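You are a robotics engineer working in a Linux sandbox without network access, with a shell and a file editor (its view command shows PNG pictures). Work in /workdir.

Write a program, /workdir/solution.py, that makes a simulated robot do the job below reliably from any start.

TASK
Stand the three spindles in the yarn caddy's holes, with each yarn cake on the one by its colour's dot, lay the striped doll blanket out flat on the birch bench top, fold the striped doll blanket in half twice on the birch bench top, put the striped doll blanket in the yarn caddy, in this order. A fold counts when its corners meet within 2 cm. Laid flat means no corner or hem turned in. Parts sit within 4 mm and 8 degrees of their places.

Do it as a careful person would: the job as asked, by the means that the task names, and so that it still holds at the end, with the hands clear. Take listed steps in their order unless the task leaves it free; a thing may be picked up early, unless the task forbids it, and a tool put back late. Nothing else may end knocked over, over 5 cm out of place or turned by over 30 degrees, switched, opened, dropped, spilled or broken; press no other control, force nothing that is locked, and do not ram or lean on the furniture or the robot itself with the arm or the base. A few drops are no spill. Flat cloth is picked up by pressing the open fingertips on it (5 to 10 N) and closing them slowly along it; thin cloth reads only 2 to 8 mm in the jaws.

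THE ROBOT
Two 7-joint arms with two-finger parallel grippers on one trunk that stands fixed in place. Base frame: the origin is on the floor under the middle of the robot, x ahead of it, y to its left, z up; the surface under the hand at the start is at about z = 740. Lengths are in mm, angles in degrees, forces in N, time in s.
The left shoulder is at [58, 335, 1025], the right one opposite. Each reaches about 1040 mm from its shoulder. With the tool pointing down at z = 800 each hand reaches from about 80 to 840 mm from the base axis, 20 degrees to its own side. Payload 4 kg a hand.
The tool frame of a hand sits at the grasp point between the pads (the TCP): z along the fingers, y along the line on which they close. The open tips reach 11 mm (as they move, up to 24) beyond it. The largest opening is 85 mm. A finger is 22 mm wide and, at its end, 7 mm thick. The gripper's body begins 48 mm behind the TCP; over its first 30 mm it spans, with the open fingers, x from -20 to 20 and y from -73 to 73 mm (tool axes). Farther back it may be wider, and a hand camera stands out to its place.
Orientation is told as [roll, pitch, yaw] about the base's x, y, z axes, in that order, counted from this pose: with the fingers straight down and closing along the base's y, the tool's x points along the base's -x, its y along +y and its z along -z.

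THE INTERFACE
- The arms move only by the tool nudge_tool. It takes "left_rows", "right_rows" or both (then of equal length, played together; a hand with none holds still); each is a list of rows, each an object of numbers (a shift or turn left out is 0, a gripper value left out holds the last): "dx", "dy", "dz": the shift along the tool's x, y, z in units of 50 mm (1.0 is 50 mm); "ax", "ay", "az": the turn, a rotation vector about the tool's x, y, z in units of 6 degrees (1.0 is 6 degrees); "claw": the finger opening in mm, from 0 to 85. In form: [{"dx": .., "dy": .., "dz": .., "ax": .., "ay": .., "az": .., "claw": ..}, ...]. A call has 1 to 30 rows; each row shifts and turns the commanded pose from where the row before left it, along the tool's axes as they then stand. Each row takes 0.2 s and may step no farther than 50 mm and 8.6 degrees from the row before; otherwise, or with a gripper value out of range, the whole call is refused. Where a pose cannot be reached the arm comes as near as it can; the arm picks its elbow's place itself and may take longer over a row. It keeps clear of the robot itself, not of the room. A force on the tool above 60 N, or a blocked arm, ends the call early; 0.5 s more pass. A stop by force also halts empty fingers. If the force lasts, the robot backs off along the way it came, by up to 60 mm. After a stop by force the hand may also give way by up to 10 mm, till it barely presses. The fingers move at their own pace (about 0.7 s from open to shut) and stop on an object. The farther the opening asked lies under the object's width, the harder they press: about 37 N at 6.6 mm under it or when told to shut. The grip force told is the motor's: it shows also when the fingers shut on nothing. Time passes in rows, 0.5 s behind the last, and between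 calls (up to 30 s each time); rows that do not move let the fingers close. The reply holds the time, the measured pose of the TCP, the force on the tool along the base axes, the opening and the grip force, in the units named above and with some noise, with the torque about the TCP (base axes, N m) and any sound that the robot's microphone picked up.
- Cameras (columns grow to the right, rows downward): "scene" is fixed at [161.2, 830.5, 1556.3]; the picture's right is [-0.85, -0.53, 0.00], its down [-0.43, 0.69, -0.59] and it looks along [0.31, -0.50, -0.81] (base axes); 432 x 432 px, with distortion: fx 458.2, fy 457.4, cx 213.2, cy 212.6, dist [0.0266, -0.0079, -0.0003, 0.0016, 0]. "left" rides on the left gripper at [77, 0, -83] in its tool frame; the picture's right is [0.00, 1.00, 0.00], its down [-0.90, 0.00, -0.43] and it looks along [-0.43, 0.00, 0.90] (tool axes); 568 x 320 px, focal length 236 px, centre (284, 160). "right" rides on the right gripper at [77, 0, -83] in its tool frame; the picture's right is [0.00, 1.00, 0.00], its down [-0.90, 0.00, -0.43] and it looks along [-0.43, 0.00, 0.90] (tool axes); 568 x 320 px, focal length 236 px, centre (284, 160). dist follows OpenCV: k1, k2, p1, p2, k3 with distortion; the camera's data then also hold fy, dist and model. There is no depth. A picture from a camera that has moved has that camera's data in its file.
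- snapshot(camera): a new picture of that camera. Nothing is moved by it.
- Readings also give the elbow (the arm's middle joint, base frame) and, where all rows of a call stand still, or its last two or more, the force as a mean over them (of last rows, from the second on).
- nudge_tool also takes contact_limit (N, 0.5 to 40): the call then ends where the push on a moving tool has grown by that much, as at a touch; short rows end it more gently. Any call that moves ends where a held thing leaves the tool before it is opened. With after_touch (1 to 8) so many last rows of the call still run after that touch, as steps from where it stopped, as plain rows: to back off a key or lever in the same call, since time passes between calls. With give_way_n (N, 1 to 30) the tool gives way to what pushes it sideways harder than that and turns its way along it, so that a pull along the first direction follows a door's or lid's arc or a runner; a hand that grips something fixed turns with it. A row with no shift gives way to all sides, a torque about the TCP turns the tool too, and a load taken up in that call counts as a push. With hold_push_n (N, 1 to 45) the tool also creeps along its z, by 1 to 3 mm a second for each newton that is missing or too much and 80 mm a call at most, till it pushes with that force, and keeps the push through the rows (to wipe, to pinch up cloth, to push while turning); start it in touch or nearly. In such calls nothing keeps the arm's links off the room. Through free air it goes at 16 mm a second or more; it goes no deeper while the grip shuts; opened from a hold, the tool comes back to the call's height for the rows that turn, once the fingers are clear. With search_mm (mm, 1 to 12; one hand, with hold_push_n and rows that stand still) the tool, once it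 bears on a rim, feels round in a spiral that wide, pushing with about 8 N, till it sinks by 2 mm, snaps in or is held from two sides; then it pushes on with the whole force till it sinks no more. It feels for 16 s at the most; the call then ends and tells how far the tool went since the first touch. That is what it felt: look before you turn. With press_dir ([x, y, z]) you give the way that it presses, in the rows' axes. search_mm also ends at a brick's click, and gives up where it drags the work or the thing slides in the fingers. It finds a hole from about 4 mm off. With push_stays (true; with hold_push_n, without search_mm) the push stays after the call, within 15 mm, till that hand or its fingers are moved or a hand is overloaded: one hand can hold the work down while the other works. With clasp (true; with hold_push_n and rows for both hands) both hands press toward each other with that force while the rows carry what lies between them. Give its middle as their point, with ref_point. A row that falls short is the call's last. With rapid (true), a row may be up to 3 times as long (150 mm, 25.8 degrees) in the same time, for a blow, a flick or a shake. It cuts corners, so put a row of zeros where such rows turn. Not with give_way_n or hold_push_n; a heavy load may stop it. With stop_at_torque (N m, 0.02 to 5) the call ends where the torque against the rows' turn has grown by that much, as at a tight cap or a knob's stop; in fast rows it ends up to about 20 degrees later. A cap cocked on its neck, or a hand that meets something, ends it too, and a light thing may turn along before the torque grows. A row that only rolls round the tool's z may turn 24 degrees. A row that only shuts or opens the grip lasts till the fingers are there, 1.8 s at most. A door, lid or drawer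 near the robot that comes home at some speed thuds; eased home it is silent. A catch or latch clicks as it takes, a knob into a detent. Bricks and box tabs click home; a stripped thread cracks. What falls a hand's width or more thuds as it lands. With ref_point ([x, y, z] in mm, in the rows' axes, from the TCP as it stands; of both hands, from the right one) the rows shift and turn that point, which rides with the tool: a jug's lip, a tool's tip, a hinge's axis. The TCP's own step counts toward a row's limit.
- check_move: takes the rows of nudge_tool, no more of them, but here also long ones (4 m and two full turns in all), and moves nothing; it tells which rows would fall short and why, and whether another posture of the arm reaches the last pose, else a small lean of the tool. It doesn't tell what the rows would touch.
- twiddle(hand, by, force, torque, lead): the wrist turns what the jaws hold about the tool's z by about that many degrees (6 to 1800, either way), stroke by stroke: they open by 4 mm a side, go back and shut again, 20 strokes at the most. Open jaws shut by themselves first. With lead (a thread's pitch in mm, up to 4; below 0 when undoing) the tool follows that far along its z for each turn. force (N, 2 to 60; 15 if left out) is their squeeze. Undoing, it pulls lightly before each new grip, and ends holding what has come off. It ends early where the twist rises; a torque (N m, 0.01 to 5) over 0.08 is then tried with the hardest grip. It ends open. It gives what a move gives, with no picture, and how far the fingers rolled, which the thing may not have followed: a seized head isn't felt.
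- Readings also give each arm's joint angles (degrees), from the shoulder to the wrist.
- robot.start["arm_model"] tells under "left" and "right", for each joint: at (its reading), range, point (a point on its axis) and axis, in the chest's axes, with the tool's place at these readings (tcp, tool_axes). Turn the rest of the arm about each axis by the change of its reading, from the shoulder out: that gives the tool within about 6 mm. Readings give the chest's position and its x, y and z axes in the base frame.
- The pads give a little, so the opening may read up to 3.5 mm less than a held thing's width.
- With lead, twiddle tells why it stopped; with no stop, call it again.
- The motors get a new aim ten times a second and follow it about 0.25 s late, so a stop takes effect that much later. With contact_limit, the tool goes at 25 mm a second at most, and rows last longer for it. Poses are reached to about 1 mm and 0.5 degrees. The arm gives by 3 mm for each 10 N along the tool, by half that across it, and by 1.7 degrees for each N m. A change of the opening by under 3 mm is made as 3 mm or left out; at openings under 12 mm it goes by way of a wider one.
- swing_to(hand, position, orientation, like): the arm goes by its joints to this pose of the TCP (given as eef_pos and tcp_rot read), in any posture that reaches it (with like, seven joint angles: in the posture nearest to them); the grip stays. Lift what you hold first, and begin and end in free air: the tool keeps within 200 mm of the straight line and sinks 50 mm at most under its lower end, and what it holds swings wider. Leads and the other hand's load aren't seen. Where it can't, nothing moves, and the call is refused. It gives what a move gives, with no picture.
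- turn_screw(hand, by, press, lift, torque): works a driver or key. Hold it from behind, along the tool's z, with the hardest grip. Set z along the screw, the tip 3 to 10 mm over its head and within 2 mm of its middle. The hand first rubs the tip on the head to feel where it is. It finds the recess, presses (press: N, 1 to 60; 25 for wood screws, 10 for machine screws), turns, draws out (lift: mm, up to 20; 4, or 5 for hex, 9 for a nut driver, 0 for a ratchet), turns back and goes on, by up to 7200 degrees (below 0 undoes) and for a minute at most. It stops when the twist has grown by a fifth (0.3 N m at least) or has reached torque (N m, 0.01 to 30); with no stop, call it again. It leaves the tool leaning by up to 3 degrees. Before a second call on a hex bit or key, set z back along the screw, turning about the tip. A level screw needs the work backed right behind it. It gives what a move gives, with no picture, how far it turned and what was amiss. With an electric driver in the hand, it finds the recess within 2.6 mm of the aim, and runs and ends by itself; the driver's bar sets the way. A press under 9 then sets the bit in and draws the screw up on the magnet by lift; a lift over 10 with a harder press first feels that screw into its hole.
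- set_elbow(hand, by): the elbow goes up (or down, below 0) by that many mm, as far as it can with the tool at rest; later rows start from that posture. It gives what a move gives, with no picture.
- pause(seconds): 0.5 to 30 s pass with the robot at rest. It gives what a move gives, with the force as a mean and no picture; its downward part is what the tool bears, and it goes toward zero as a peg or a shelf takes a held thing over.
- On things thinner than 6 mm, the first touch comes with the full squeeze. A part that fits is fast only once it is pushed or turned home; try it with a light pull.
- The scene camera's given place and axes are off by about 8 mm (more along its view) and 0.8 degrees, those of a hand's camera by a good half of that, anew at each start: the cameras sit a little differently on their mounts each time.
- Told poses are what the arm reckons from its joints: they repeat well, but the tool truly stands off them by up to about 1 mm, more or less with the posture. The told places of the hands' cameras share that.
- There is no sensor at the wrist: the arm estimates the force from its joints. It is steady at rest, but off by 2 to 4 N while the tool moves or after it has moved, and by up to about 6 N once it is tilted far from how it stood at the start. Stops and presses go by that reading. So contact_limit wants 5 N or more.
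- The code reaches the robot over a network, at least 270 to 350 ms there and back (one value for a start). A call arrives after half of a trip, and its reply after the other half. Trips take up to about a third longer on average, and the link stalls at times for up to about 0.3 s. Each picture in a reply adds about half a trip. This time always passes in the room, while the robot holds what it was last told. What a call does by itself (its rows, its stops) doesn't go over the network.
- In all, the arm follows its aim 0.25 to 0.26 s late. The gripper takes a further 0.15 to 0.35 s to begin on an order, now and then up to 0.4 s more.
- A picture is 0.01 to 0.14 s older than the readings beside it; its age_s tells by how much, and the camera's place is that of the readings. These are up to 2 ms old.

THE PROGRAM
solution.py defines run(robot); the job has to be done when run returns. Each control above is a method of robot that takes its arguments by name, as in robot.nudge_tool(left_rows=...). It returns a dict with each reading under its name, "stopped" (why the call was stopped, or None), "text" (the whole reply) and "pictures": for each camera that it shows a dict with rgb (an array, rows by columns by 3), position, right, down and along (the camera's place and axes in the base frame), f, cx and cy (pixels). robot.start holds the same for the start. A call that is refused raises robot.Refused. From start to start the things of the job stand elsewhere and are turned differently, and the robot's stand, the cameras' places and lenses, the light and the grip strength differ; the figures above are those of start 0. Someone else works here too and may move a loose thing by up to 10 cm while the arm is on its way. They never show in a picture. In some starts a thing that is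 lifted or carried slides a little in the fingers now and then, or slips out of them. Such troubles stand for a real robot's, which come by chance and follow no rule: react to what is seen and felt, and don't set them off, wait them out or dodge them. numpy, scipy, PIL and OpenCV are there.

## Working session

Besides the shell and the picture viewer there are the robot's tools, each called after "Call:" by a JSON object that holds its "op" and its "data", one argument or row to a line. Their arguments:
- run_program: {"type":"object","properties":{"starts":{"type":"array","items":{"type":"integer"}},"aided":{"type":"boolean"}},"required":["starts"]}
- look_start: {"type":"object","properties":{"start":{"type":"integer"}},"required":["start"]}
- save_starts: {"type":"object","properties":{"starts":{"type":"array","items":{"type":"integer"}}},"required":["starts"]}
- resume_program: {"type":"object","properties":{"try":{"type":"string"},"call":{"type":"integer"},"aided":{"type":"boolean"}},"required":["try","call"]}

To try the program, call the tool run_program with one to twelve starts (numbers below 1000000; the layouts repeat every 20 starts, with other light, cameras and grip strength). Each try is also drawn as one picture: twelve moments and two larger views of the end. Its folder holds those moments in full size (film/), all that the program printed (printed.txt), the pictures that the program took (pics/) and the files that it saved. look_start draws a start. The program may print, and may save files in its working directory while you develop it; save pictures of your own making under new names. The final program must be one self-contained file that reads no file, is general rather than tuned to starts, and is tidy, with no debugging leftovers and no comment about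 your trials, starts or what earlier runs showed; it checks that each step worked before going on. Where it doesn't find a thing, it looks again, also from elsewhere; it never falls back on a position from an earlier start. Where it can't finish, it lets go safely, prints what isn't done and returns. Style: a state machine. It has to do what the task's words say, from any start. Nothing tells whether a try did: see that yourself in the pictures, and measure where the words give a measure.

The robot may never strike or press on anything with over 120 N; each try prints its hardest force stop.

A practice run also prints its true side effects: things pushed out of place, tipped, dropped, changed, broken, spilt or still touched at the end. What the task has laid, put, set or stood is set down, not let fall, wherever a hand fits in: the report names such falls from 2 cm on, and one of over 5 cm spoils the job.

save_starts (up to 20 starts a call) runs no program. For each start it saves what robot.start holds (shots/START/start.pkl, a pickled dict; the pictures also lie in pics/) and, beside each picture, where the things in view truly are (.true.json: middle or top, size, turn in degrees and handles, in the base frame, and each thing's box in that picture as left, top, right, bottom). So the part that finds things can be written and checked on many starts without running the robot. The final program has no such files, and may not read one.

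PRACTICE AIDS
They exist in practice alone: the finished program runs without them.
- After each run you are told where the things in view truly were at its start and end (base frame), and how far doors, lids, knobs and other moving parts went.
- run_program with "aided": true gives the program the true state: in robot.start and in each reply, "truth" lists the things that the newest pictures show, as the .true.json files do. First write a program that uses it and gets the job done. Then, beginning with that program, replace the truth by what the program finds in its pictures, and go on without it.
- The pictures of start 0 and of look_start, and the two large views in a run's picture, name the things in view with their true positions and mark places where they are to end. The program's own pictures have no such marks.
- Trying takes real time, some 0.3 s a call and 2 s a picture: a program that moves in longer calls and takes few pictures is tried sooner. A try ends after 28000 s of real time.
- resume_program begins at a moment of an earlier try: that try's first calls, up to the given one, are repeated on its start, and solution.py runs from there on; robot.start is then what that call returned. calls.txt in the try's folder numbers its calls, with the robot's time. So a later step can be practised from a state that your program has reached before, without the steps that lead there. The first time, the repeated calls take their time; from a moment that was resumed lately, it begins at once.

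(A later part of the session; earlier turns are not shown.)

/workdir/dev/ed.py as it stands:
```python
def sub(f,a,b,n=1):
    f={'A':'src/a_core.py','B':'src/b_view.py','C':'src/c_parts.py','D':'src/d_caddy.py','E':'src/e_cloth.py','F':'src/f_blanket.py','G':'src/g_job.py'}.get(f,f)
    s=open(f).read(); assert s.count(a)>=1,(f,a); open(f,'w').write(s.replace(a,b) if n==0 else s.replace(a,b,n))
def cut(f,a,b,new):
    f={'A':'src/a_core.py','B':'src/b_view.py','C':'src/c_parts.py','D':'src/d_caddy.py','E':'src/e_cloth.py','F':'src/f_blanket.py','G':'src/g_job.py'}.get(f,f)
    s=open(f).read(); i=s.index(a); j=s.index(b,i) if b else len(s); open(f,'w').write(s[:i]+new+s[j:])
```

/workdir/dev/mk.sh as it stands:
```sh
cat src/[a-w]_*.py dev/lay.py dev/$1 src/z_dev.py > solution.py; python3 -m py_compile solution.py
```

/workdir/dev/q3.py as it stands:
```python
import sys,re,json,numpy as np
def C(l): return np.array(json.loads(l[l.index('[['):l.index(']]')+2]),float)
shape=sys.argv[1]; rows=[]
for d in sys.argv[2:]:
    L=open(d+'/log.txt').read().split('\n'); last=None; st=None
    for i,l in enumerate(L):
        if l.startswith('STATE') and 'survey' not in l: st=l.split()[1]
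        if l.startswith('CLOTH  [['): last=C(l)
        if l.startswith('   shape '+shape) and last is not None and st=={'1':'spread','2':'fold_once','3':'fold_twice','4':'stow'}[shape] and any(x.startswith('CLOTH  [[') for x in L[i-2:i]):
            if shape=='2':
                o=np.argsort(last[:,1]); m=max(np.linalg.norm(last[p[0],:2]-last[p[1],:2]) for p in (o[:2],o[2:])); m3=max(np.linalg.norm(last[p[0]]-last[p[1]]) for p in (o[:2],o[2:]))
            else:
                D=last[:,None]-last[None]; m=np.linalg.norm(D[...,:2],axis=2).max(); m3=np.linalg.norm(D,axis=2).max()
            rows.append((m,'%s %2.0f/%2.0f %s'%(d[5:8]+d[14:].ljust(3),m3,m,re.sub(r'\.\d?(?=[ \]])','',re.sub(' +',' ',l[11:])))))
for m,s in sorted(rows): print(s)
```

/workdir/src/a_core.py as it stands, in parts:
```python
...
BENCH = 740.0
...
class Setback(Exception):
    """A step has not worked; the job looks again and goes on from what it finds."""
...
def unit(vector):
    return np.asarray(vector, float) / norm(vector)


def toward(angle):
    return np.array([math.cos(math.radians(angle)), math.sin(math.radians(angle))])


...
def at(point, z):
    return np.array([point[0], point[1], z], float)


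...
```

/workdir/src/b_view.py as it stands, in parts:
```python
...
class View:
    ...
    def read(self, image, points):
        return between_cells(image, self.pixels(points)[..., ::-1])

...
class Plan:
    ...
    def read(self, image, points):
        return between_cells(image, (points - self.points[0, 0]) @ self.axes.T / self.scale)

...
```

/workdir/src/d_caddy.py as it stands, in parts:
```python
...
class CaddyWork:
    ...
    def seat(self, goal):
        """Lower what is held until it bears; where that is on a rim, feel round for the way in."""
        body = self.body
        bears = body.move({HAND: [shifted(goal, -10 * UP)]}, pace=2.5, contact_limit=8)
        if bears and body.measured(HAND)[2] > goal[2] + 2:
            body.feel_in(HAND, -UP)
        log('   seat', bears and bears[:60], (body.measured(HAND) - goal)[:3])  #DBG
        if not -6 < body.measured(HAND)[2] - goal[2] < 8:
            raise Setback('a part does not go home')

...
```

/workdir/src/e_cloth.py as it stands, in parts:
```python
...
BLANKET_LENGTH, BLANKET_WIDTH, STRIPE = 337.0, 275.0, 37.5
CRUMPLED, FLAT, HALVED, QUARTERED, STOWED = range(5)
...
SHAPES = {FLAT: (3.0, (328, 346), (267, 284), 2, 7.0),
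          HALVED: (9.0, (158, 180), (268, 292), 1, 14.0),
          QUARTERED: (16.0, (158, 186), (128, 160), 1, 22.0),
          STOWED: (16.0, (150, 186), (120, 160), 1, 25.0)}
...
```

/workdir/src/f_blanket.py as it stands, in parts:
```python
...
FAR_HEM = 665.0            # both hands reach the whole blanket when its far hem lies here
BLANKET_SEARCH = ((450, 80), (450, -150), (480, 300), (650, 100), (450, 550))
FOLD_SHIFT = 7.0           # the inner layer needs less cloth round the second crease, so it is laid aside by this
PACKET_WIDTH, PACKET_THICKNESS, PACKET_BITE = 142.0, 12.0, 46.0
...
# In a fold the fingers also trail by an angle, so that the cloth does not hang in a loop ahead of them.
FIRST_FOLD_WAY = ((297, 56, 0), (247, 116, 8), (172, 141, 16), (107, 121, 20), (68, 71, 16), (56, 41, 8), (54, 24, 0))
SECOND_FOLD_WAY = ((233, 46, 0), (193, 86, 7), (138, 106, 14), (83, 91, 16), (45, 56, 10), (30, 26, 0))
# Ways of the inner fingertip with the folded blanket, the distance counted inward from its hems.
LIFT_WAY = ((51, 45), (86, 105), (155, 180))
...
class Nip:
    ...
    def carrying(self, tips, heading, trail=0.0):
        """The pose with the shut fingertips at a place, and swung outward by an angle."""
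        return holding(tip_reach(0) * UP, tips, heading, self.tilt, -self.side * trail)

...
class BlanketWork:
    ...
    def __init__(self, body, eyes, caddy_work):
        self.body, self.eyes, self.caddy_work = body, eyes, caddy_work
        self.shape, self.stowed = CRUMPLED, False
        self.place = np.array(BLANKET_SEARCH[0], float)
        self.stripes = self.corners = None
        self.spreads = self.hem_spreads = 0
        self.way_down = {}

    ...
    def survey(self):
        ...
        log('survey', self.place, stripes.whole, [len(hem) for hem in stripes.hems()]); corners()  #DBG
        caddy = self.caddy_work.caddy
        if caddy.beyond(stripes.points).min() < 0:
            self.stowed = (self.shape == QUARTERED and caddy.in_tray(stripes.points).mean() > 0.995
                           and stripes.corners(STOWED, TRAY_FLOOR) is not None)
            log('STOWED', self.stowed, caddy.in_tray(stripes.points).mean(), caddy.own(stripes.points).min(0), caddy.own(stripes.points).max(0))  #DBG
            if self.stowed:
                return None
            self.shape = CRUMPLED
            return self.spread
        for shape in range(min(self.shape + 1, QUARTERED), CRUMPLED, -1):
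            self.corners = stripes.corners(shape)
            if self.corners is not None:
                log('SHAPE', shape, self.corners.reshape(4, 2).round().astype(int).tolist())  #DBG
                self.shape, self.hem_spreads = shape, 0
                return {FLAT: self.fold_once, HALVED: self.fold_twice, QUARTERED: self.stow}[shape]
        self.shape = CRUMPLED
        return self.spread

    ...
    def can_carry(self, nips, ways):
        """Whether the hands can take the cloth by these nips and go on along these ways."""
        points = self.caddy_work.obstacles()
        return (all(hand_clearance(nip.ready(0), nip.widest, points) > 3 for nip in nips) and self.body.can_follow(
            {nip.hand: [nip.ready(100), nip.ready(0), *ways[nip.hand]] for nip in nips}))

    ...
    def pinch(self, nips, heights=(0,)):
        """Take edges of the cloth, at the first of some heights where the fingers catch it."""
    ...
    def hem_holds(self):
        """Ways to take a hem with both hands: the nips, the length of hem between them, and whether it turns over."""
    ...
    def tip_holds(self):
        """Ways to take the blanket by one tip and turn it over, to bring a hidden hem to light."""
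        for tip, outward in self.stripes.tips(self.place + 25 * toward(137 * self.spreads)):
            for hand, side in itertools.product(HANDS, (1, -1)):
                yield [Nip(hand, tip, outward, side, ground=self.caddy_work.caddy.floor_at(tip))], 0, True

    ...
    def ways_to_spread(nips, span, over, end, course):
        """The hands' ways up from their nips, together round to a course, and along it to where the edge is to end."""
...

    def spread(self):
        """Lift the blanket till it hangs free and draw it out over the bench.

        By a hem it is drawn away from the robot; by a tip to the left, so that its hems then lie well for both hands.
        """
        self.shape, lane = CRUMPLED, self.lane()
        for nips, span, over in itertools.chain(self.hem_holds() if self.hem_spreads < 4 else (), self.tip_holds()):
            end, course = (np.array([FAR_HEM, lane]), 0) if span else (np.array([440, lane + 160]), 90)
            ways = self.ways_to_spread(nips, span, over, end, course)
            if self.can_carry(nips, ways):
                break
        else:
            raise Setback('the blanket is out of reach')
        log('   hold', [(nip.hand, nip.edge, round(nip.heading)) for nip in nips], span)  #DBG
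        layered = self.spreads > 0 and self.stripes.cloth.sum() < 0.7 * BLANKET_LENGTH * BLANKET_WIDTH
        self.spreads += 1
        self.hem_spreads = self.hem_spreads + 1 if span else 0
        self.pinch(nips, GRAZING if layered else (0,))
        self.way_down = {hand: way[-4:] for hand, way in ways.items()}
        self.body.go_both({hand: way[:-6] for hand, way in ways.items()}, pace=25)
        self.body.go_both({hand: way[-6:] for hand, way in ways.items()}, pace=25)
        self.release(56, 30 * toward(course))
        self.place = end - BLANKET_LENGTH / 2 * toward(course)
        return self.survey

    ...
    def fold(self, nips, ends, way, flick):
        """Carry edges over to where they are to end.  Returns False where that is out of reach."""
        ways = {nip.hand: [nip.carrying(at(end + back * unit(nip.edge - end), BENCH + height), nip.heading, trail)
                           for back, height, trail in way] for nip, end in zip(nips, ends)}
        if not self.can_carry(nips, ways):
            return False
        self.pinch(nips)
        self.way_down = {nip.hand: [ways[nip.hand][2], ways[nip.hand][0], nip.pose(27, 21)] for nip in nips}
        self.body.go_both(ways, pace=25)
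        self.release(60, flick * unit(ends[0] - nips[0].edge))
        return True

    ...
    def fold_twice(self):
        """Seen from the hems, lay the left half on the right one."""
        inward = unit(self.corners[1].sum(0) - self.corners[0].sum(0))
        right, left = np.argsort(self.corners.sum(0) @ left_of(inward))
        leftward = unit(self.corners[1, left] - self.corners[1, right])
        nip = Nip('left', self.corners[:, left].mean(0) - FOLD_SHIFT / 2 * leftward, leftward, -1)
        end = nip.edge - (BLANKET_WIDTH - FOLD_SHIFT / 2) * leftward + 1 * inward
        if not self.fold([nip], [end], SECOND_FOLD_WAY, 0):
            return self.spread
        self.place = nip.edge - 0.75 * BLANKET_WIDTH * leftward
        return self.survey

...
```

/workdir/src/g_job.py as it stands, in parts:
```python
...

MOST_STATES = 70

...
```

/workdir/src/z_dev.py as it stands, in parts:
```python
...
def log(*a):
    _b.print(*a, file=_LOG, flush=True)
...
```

```bash
cd /workdir; python3 dev/q3.py 2 runs/046* runs/036* runs/026* runs/025* runs/024* | awk 'NR%4==1 || NR>46'; grep -h 'shape 1' runs/046*/log.txt runs/036*/log.txt | grep -v 'filled 0.[0-6]' | cut -c11-140 | sed -E 's/\.[0-9]?([] ])/\1/g; s/ +/ /g' | awk 'NR%3==0' | head -30
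```

```text
046200 10/ 4 across [164 167 169] along [278 279 282] cut [4 2 3 1] filled 0.79
046206 10/ 6 across [167 169 172] along [274 280 282 ] cut [3 3 2 2 ] filled 0.89
026108 11/ 7 across [166 168 170] along [279 276 280] cut [3 2 2 0] filled 0.85
036122 14/ 9 across [165 168 171] along [280 278 282] cut [3 3 2 1] filled 0.80
02514  14/12 across [167 170 171] along [282 279 283] cut [2 5 2 2 ] filled 0.85
02415  16/13 across [164 167 170] along [279 276 281] cut [3 6 3 0] filled 0.80
0255   16/13 across [165 169 171] along [280 280 284] cut [2 5 3 1] filled 0.81
036123 16/14 across [164 168 170] along [281 277 283] cut [2 7 2 1] filled 0.84
02517  18/15 across [165 170 172] along [285 279 287] cut [2 7 3 1] filled 0.83
036131 18/16 across [164 171 173] along [278 280 283] cut [3 6 3 1] filled 0.78
02511  18/17 across [169 170 173 ] along [281 281 283] cut [1 6 1 1] filled 0.83
0240   19/18 across [166 170 172] along [283 278 284] cut [2 8 3 1] filled 0.81
0247   20/19 across [164 169 172] along [283 279 286] cut [2 8 3 1] filled 0.85
026102 21/19 across [166 171 174] along [284 280 287] cut [5 8 2 1] filled 0.87
0244   23/20 across [165 168 172] along [282 278 284] cut [3 9 2 2 ] filled 0.80
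036129 21/20 across [165 172 174] along [283 280 287 ] cut [2 6 3 2 ] filled 0.80
0242   22/21 across [164 169 172] along [284 278 286] cut [ 3 10 3 1] filled 0.86
036125 22/21 across [165 169 171] along [283 278 285] cut [1 9 3 1] filled 0.81
02412  22/21 across [166 170 172] along [284 279 287] cut [ 1 10 3 1] filled 0.77
036121 21/21 across [165 170 173] along [282 278 287] cut [3 8 3 1] filled 0.82
02419  23/22 across [168 170 172] along [284 281 287 ] cut [2 8 3 2] filled 0.83
02418  24/23 across [167 170 173] along [281 277 284] cut [0 8 3 0] filled 0.86
036125 25/25 across [164 170 172 ] along [287 278 291 ] cut [ 2 12 3 1] filled 0.80
026101 26/25 across [168 173 174] along [279 278 280] cut [2 9 2 2] filled 0.78
0249   61/60 across [155 151 165] along [279 285 289] cut [ 2 1 13 3] filled 0.77
 across [336 335 338] along [273 277 281] cut [1 2 3 1] filled 0.84
 across [336 338 339] along [272 276 281 ] cut [3 3 3 2] filled 0.84
 across [338 336 339] along [275 276 280] cut [3 1 2 2] filled 0.90
 across [337 318 339] along [267 276 281] cut [ 1 10 3 3] filled 0.73
 across [334 309 336] along [272 271 275] cut [2 1 2 3] filled 0.81
 across [340 339 342] along [276 278 282] cut [2 2 2 2] filled 0.81
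 across [337 312 338] along [266 271 278] cut [4 0 3 3] filled 0.83
 across [335 336 337] along [275 278 283] cut [1 2 2 2] filled 0.85
 across [333 329 336] along [265 266 271] cut [2 1 2 4] filled 0.80
 across [337 337 340] along [274 277 279] cut [2 2 2 2] filled 0.84
 across [338 336 342] along [274 278 281] cut [3 1 2 2] filled 0.79
 across [336 338 340] along [273 275 280] cut [3 1 2 1] filled 0.82
 across [337 338 340 ] along [278 277 283] cut [2 1 2 2 ] filled 0.84
 across [335 336 339 ] along [275 270 281] cut [3 1 2 2] filled 0.78
 across [330 335 339] along [267 255 277] cut [ 2 0 18 4] filled 0.78
 across [263 328 332] along [281 279 282] cut [1 2 3 3] filled 0.74
 across [338 339 341] along [277 276 280] cut [2 2 3 1] filled 0.86
```

```bash
cd /workdir; python3 - <<'EOF'
exec(open('dev/ed.py').read())
cut('F',"FIRST_FOLD_WAY =","# Ways of the inner",'''FIRST_FOLD_WAY = ((297, 56, 0), (247, 116, 5), (172, 141, 10), (109, 121, 12), (72, 71, 9), (61, 41, 4), (59, 24, 0))
SECOND_FOLD_WAY = ((233, 46, 0), (193, 86, 8), (138, 106, 15), (83, 91, 17), (45, 56, 11), (30, 26, 0))
''')
sub('F',"FOLD_SHIFT = 7.0 ","FOLD_SHIFT = 6.0 ")
sub('F',"leftward + 1 * inward","leftward + inward")
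cut('F',"        ways = {nip.hand: [nip.carrying(at(end + back","        self.pinch(nips)\n        self.way_down = {nip.hand: [ways","""        for share in (1, 0.5, 0):
            ways = {nip.hand: [nip.carrying(at(end + back * unit(nip.edge - end), BENCH + height), nip.heading, share * trail)
                               for back, height, trail in way] for nip, end in zip(nips, ends)}
            if self.can_carry(nips, ways):
                break
        else:
            return False
        log('   trail', share)  #DBG
""")
cut('F',"        self.shape, lane = CRUMPLED, self.lane()","        log('   hold'","""        self.shape = CRUMPLED
        plan = next(itertools.islice(self.plans_to_spread(), self.setbacks // 2 % 4, None), None)
        if plan is None:
            raise Setback('the blanket is out of reach')
        nips, span, ways, end, course = plan
""")
sub('F','''    def spread(self):
        """Lift the blanket till it hangs free and draw it out over the bench.

        By a hem it is drawn away from the robot; by a tip to the left, so that its hems then lie well for both hands.
        """
''','''    def plans_to_spread(self):
        """By a hem the blanket is drawn away from the robot; by a tip to the left, which lays its hems within reach."""
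        lane = self.lane()
        for nips, span, over in itertools.chain(self.hem_holds() if self.hem_spreads < 4 else (), self.tip_holds()):
            end, course = (np.array([FAR_HEM, lane]), 0) if span else (np.array([440, lane + 160]), 90)
            ways = self.ways_to_spread(nips, span, over, end, course)
            if self.can_carry(nips, ways):
                yield nips, span, ways, end, course

    def spread(self):
        """Lift the blanket till it hangs free and draw it out over the bench; after setbacks, by another hold."""
''')
sub('F',"        self.place = end - BLANKET_LENGTH / 2 * toward(course)\n","        self.place, self.setbacks = end - BLANKET_LENGTH / 2 * toward(course), 0\n")
sub('F',"self.spreads = self.hem_spreads = 0","self.spreads = self.hem_spreads = self.setbacks = 0")
sub('F','''        body = self.body
        if self.way_down:''','''        body = self.body
        self.setbacks += 1
        if self.way_down:''')
sub('E',"HALVED: (9.0, (158, 180), (268, 292), 1, 14.0)","HALVED: (9.0, (159, 176), (268, 289), 1, 9.5)")
sub('E',"QUARTERED: (16.0, (158, 186), (128, 160), 1, 22.0)","QUARTERED: (16.0, (159, 175), (125, 150.5), 1, 10.0)")
sub('G',"MOST_STATES = 70","MOST_STATES = 120")
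EOF
cat dev/r0.py; sh dev/mk.sh r0.py; cat src/d_caddy.py | sed -n 1,341p
```

```text
# ---------------------------------------------------------------- setting up the caddy

HAND = 'left'
CADDY_SEARCH = ((450, 500), (450, 250), (600, 700), (300, 700), (650, 400), (450, 0))
PART_SEARCH = ((0, -150), (0, 40), (170, -120), (-170, -120), (0, -330))
SPINDLE_TILT, SPINDLE_OPENING = 10.0, 34.0
CAKE_OPENING = 74.0
LEAST_BENCH_END = 800.0


class Load:
    """A part in the hand: where it was taken, how wide the fingers stood round it, and a point of it in the tool's frame."""

    def __init__(self, caddy, grasp, opening, point):
        self.caddy, self.grasp, self.opening, self.point = caddy, grasp, opening, point

    def way_back(self, caddy):
        """The pose that it was taken in, moved along with the caddy if it came from there."""
        if self.caddy.beyond(self.grasp) > 0:
            return self.grasp
        place = at(caddy.point(*self.caddy.own(self.grasp)), self.grasp[2])
        return pose(place, self.grasp[3] + caddy.angle - self.caddy.angle, *self.grasp[4:])


class CaddyWork:
    """The states that stand the spindles in their holes and put the cakes on them."""

    def __init__(self, body, eyes):
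        self.body, self.eyes = body, eyes
        self.caddy = None
        self.bench_end = LEAST_BENCH_END
        self.spindle_in = [False] * 3
        self.cake_on = [False] * 3
        self.spindles, self.cakes = [], {}
        self.load = None
        self.setbacks = 0

    def undone(self):
        return [step for step, done in (('stand the spindles in the holes', self.spindle_in),
                                        ('put each cake on its spindle', self.cake_on)) if not all(done)]

    def start(self):
        self.body.park('right')
        return self.inspect if self.caddy and self.setbacks % 3 < 2 else self.find

    def let_go(self):
        """Set a part that is still held back down where it came from."""
        body, load = self.body, self.load
        self.setbacks += 1
        body.rise(HAND, max(20, 915 - body.aim[HAND][2]))
        if load and body.opening(HAND) > 5:
            grasp = load.way_back(self.caddy)
            body.travel(HAND, shifted(grasp, 45 * UP), 915)
            body.move({HAND: [grasp]}, pace=5, contact_limit=8)
            body.grip(load.opening, HAND)
            body.rise(HAND, 80)
        self.load = None
        return self.start

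    # ---- looking

    def find(self):
        """Find the bench's end, the caddy and, on its marks, how the camera sits."""
        order = self.caddy.colours if self.caddy else None
        for middle in CADDY_SEARCH:
            view = self.eyes.look_at(HAND, at(middle, BLOCK_TOP), 430, -20)
            self.bench_end = self.body.chain[HAND].wall = max(self.bench_end, bench_end(view))
            caddy = find_caddy(view, middle, 380, order)
            if caddy:
                break
        else:
            raise Setback('the caddy does not show')
        sightings, aside = [], 20 * (self.setbacks % 2)
        for twist, distance in ((135, 200), (70, 250), (-70, 200), (-135, 250)):
            view = self.eyes.look_at(HAND, at(caddy.point(0, -18), BLOCK_TOP), distance + aside, twist + aside)
            seen = find_caddy(view, caddy.origin, 160, order)
            if seen:
                sightings.append((view, read_marks(view, seen)))
        if sum(len(marks) >= (3 if order else 4) for _, marks in sightings) < 3:
            raise Setback("the caddy's marks do not show well")
        self.eyes.align([view for view, _ in sightings])
        caddy, mount, miss = fit_caddy(caddy, sightings, np.zeros(6))
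        log('caddy', caddy.origin, round(caddy.angle, 1), 'mount', mount, 'miss %.2f' % miss, 'offset', self.eyes.offset)  #DBG
        log('wall', self.bench_end)  #DBG
        if miss > 0.6:
            raise Setback('the views of the caddy disagree')
        self.caddy, self.eyes.mount[HAND] = caddy, mount
        return self.inspect

    def track(self, view):
        """Follow the caddy, should it have been moved.  Returns whether its marks show."""
        for afresh in (False, True):
            guess = find_caddy(view, self.caddy.origin, 240, self.caddy.colours) if afresh else self.caddy
            marks = read_marks(view, guess) if guess else []
            if len(marks) < 3:
                continue
            caddy, _, miss = fit_caddy(guess, [(view, marks)])
            moved = max(norm(caddy.hole(index) - self.caddy.hole(index)) for index in range(3))
            log('   track', afresh, len(marks), 'moved %.1f miss %.2f' % (moved, miss))  #DBG
            if miss < 1.5:
                self.caddy = caddy if moved > 3 else self.caddy
                return True
        log('   track FAILED')  #DBG
        return False

    def stands_still(self, goal):
        """Look, on the loaded hand's way to a pose, whether the caddy stands where it did."""
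        before, twist = self.caddy, wrap(self.body.chain[HAND].twist(goal))
        for distance, turn in ((310, 0), (400, 60), (400, 120)):
            view = self.eyes.look_at(HAND, at(before.point(0, -25), BLOCK_TOP), distance,
                                     twist - math.copysign(turn, twist), loaded=True)
            if self.track(view):
                return self.caddy is before
        raise Setback('the caddy does not show')

    def locate(self):
        """A view of the whole caddy, wherever it now stands."""
        for _ in range(3):
            before = self.caddy
            view = self.eyes.look_at(HAND, at(before.point(0, -125), TRAY_FLOOR), 390)
            if not self.track(view):
                self.find()
            elif norm(self.caddy.origin - before.origin) < 40:
                return view
        raise Setback('the caddy does not show')

    def inspect(self):
        """See what is in place, find the loose parts and choose what comes next."""
        view = self.locate()
        for index, colour in enumerate(self.caddy.colours):
            hole = self.caddy.hole(index)
            self.cake_on[index] = self.spindle_in[index] and cake_sits(view, hole, colour)
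            bare = spot_middle(Plan(view, hole, BLOCK_TOP, 19, 0.5), 'hole', 3) is not None
            log('   hole', index, 'memory', self.spindle_in[index], 'bare', bare, 'stands', spindle_stands(view, hole), 'cake', self.cake_on[index])  #DBG
            self.spindle_in[index] = (self.cake_on[index] or spindle_stands(view, hole)
                                      or self.spindle_in[index] and not bare)
        if all(self.cake_on):
            self.spindles, self.cakes = [], {}
            return None
        for count, own in enumerate(PART_SEARCH):
            middle = self.caddy.point(*own)
            if count:
                view = self.eyes.look_at(HAND, at(middle, TRAY_FLOOR), 360, (-90, 90)[(count + self.setbacks) % 2])
            self.find_parts(view, middle)
            if self.cakes if all(self.spindle_in) else self.spindles:
                return self.pick_cake if all(self.spindle_in) else self.pick_spindle
        raise Setback('a spindle or cake does not show')

    def find_parts(self, view, middle):
        floor_at = self.caddy.floor_at
        self.spindles = [] if all(self.spindle_in) else lying_spindles(view, middle, 260, floor_at)
        tops = {colour: upright_cake(view, colour, middle, 260, floor_at)
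                for colour, done in zip(self.caddy.colours, self.cake_on) if not done}
        self.cakes = {colour: top for colour, top in tops.items() if top is not None}
        log('parts', len(self.spindles), list(self.cakes))  #DBG

    def obstacles(self, without=None):
        """Points on the caddy and on the things in and around it, but for the thing at one place."""
        things = [(top, column(top, CAKE_RADIUS, top[2] - CAKE_HEIGHT, top[2])) for top in self.cakes.values()]
        things += [(middle, rod(middle, angle)) for middle, angle in self.spindles]
        for index in range(3):
            hole = self.caddy.hole(index)
            if self.spindle_in[index]:
                things.append((hole, column(hole, SPINDLE_RADIUS, BLOCK_TOP, SPINDLE_TOP)))
            if self.cake_on[index]:
                things.append((hole, column(hole, CAKE_RADIUS, BLOCK_TOP, BLOCK_TOP + CAKE_HEIGHT)))
        kept = [points for place, points in things if without is None or norm(place[:2] - without[:2]) > 6]
        return np.vstack([self.caddy.solid(), *kept])

    def seat(self, goal):
        """Lower what is held until it bears; where that is on a rim, feel round for the way in."""
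        body = self.body
        bears = body.move({HAND: [shifted(goal, -10 * UP)]}, pace=2.5, contact_limit=8)
        if bears and body.measured(HAND)[2] > goal[2] + 2:
            body.feel_in(HAND, -UP)
        log('   seat', bears and bears[:60], (body.measured(HAND) - goal)[:3])  #DBG
        if not -6 < body.measured(HAND)[2] - goal[2] < 8:
            raise Setback('a part does not go home')

    # ---- spindles

    @staticmethod
    def spindle_grasp(middle, angle, roll):
        """The pose that takes a lying spindle near its head, and the place of its tenon's end in the tool's frame."""
        axis = at(toward(angle), 0)
        lowest = np.array([11.0, 0.0, tip_reach(2 * SPINDLE_RADIUS)])
        over_lowest = (SPINDLE_RADIUS - 0.6 - abs(roll) / 5) * UP @ axes_of(pose(middle, 0, -SPINDLE_TILT))
        tool = holding(lowest + over_lowest, middle - 34 * axis, angle + 180, -SPINDLE_TILT, roll)
        return tool, (middle + SPINDLE_LENGTH / 2 * axis - tool[:3]) @ axes_of(tool)

    def choose_spindle(self):
        """The lying spindle, and the hand's roll about it, that leave the arm and the hand the most room."""
        choices = []
        for (middle, angle), roll in itertools.product(self.spindles, (0, 6, -6, 12, -12)):
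            grasp, _ = self.spindle_grasp(middle, angle, roll)
            room = hand_clearance(grasp, SPINDLE_OPENING, self.obstacles(middle))
            ease = self.body.chain[HAND].ease(grasp)
            if room > 1 and ease > 1:
                choices.append((min(room, 8) + min(ease, 8) + ease / 8 - abs(roll) / 2, middle, angle, roll))
        if not choices:
            raise Setback('no spindle can be taken')
        return max(choices, key=lambda choice: choice[0])[1:]

    def choose_hole(self, end):
        """The next hole, in the order that leaves the most room for all of them, and the heading to come with."""
        chain, points = self.body.chain[HAND], self.obstacles()
        empty = [index for index in range(3) if not self.spindle_in[index]]
        shafts = {index: column(self.caddy.hole(index), SPINDLE_RADIUS, BLOCK_TOP, SPINDLE_TOP) for index in empty}
        ways = []
        for index, heading in itertools.product(empty, range(0, 360, 10)):
            seat = holding(end, at(self.caddy.hole(index), BLOCK_TOP - TENON_LENGTH), heading, 90 - SPINDLE_TILT)
            room = hand_clearance(seat, SPINDLE_OPENING, points)
            ease = min(chain.ease(seat), chain.ease(at_height(seat, 915))) if room > 3 else 0
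            if ease > 3:
                beside = {other: hand_clearance(seat, SPINDLE_OPENING, shafts[other]) for other in empty}
                ways.append((index, heading, min(ease, 22) - abs(wrap(chain.twist(seat))) / 60, room, beside))

        def best(index, earlier):
            rooms = [min([room, *(beside[other] for other in earlier)]) for *_, room, beside in ways]
            return max([(way[2] + min(room, 12), way[1]) for way, room in zip(ways, rooms)
                        if way[0] == index and room > 3], default=(-99, None))

        def worth(order):
            scores = [best(index, order[:count])[0] for count, index in enumerate(order)]
            return min(scores) + sum(scores) / 10

        order = max(itertools.permutations(empty), key=worth)
        log('   holes', order, [best(index, order[:count]) for count, index in enumerate(order)])  #DBG
        heading = best(order[0], ())[1]
        if heading is None:
            raise Setback('no hole can be reached with a spindle')
        return order[0], heading

    def pick_spindle(self):
        body = self.body
        middle, angle, roll = self.choose_spindle()
        grasp, _ = self.spindle_grasp(middle, angle, roll)
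        body.travel(HAND, shifted(grasp, at(35 * toward(angle), 80)), opening=85)
        fit = fit_spindle(self.eyes.look(HAND), middle, angle)
        if fit is None or abs(wrap(fit[1] - angle)) > 10:
            raise Setback('the spindle is not where it was seen')
        grasp, end = self.spindle_grasp(*fit, roll)
        self.spindles = [spindle for spindle in self.spindles if spindle[0] is not middle]
        self.take(Load(self.caddy, grasp, SPINDLE_OPENING, end), 0, 2 * SPINDLE_RADIUS)
        return self.stand_spindle

    def take(self, load, squeeze, width):
        """Go down round a part, shut the fingers to an opening, lift it, and see that something that wide is held."""
        body = self.body
        body.go(HAND, np.r_[shifted(load.grasp, 42 * UP), load.opening])
        body.go(HAND, shifted(load.grasp, 5 * UP), contact_limit=12)
        body.settle(HAND, load.grasp)
        body.grip(squeeze, HAND)
        self.load = load
        body.go(HAND, shifted(load.grasp, 50 * UP))
        if abs(body.opening(HAND) - width + 0.5) > 3:
            raise Setback('the fingers do not hold the part')

    def stand_spindle(self):
        body, end = self.body, self.load.point
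        index, heading = self.choose_hole(end)

        def over_hole(height):
            return holding(end, at(self.caddy.hole(index), BLOCK_TOP + height), heading, 90 - SPINDLE_TILT)

        if not self.stands_still(over_hole(0)):
            return self.stand_spindle
        body.travel(HAND, over_hole(78), 915)
        body.go(HAND, over_hole(14))
        body.settle(HAND, over_hole(10))
        self.eyes.look(HAND)  #DBG
        self.seat(over_hole(-TENON_LENGTH))
        body.grip(SPINDLE_OPENING, HAND)
        self.load = None
        body.go(HAND, over_hole(30))
        self.spindle_in[index] = True
        return self.inspect

    # ---- cakes

    def ways_to_hold(self, top, tilt):
        """Headings at which the hand fits round a cake with its top at a place: their worth, twist and heading."""
        chain, points = self.body.chain[HAND], self.obstacles(top)
        for heading in range(0, 360, 15):
            tool = pose(top - 5 * UP, heading, tilt)
            room = hand_clearance(tool, CAKE_OPENING, points)
            ease = min(chain.ease(tool), chain.ease(at_height(tool, 910))) if room > 2 else 0
            if ease > 3:
                yield min(ease, 16) + 2 * min(room, 8), wrap(chain.twist(tool)), heading

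    def choose_cake(self):
        """The next cake's hole, and the tilt and heading to take it with that leave the most room at both ends."""
        twist = self.body.chain[HAND].twist(self.body.aim[HAND])
        for index, colour in enumerate(self.caddy.colours):
            plans, goal = [], at(self.caddy.hole(index), BLOCK_TOP + CAKE_HEIGHT)
            for tilt in (0, -12, 12, -24) if colour in self.cakes else ():
                for take, put in itertools.product(self.ways_to_hold(self.cakes[colour], tilt), self.ways_to_hold(goal, tilt)):
                    turns = abs(take[1] - twist) / 40 + abs(put[1] - take[1]) / 15
                    plans.append((take[0] + put[0] - turns - abs(tilt) / 2, tilt, take[2]))
                if plans and max(plans)[0] > 54:
                    break
            if plans:
                log('   cake plan', index, max(plans))  #DBG
                return index, *max(plans)[1:]
        raise Setback('no cake can be taken')

    def pick_cake(self):
        index, tilt, heading = self.choose_cake()
        colour = self.caddy.colours[index]
        top = self.cakes.pop(colour)
        self.body.travel(HAND, pose(top + at(-35 * toward(heading), 75), heading, tilt), opening=85)
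        top = cake_core(self.eyes.look(HAND), colour, top, 8)
        if top is None:
            raise Setback('the cake is not where it was seen')
        grasp = pose(top - 5 * UP, heading, tilt)
        self.take(Load(self.caddy, grasp, CAKE_OPENING, 5 * UP @ axes_of(grasp)), 40, 2 * CAKE_RADIUS)
        return functools.partial(self.thread_cake, index)

    def thread_cake(self, index):
        body, load = self.body, self.load
        tilt, twist = load.grasp[4], wrap(body.chain[HAND].twist(load.grasp))
        ways = list(self.ways_to_hold(at(self.caddy.hole(index), BLOCK_TOP + CAKE_HEIGHT), tilt))
        if not ways:
            raise Setback('the spindle cannot be reached with a cake')
        heading = max(ways, key=lambda way: way[0] - abs(way[1] - twist) / 15)[2]

        def over_hole(bottom):
            return holding(load.point, at(self.caddy.hole(index), bottom + CAKE_HEIGHT), heading, tilt)

        if not self.stands_still(over_hole(BLOCK_TOP)):
            return functools.partial(self.thread_cake, index)
        body.travel(HAND, over_hole(SPINDLE_TOP + 14))
        body.settle(HAND, over_hole(SPINDLE_TOP + 10))
        self.eyes.look(HAND)  #DBG
        self.seat(over_hole(BLOCK_TOP))
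        body.grip(CAKE_OPENING, HAND)
        self.load = None
        body.go(HAND, over_hole(SPINDLE_TOP))
        return self.inspect
```

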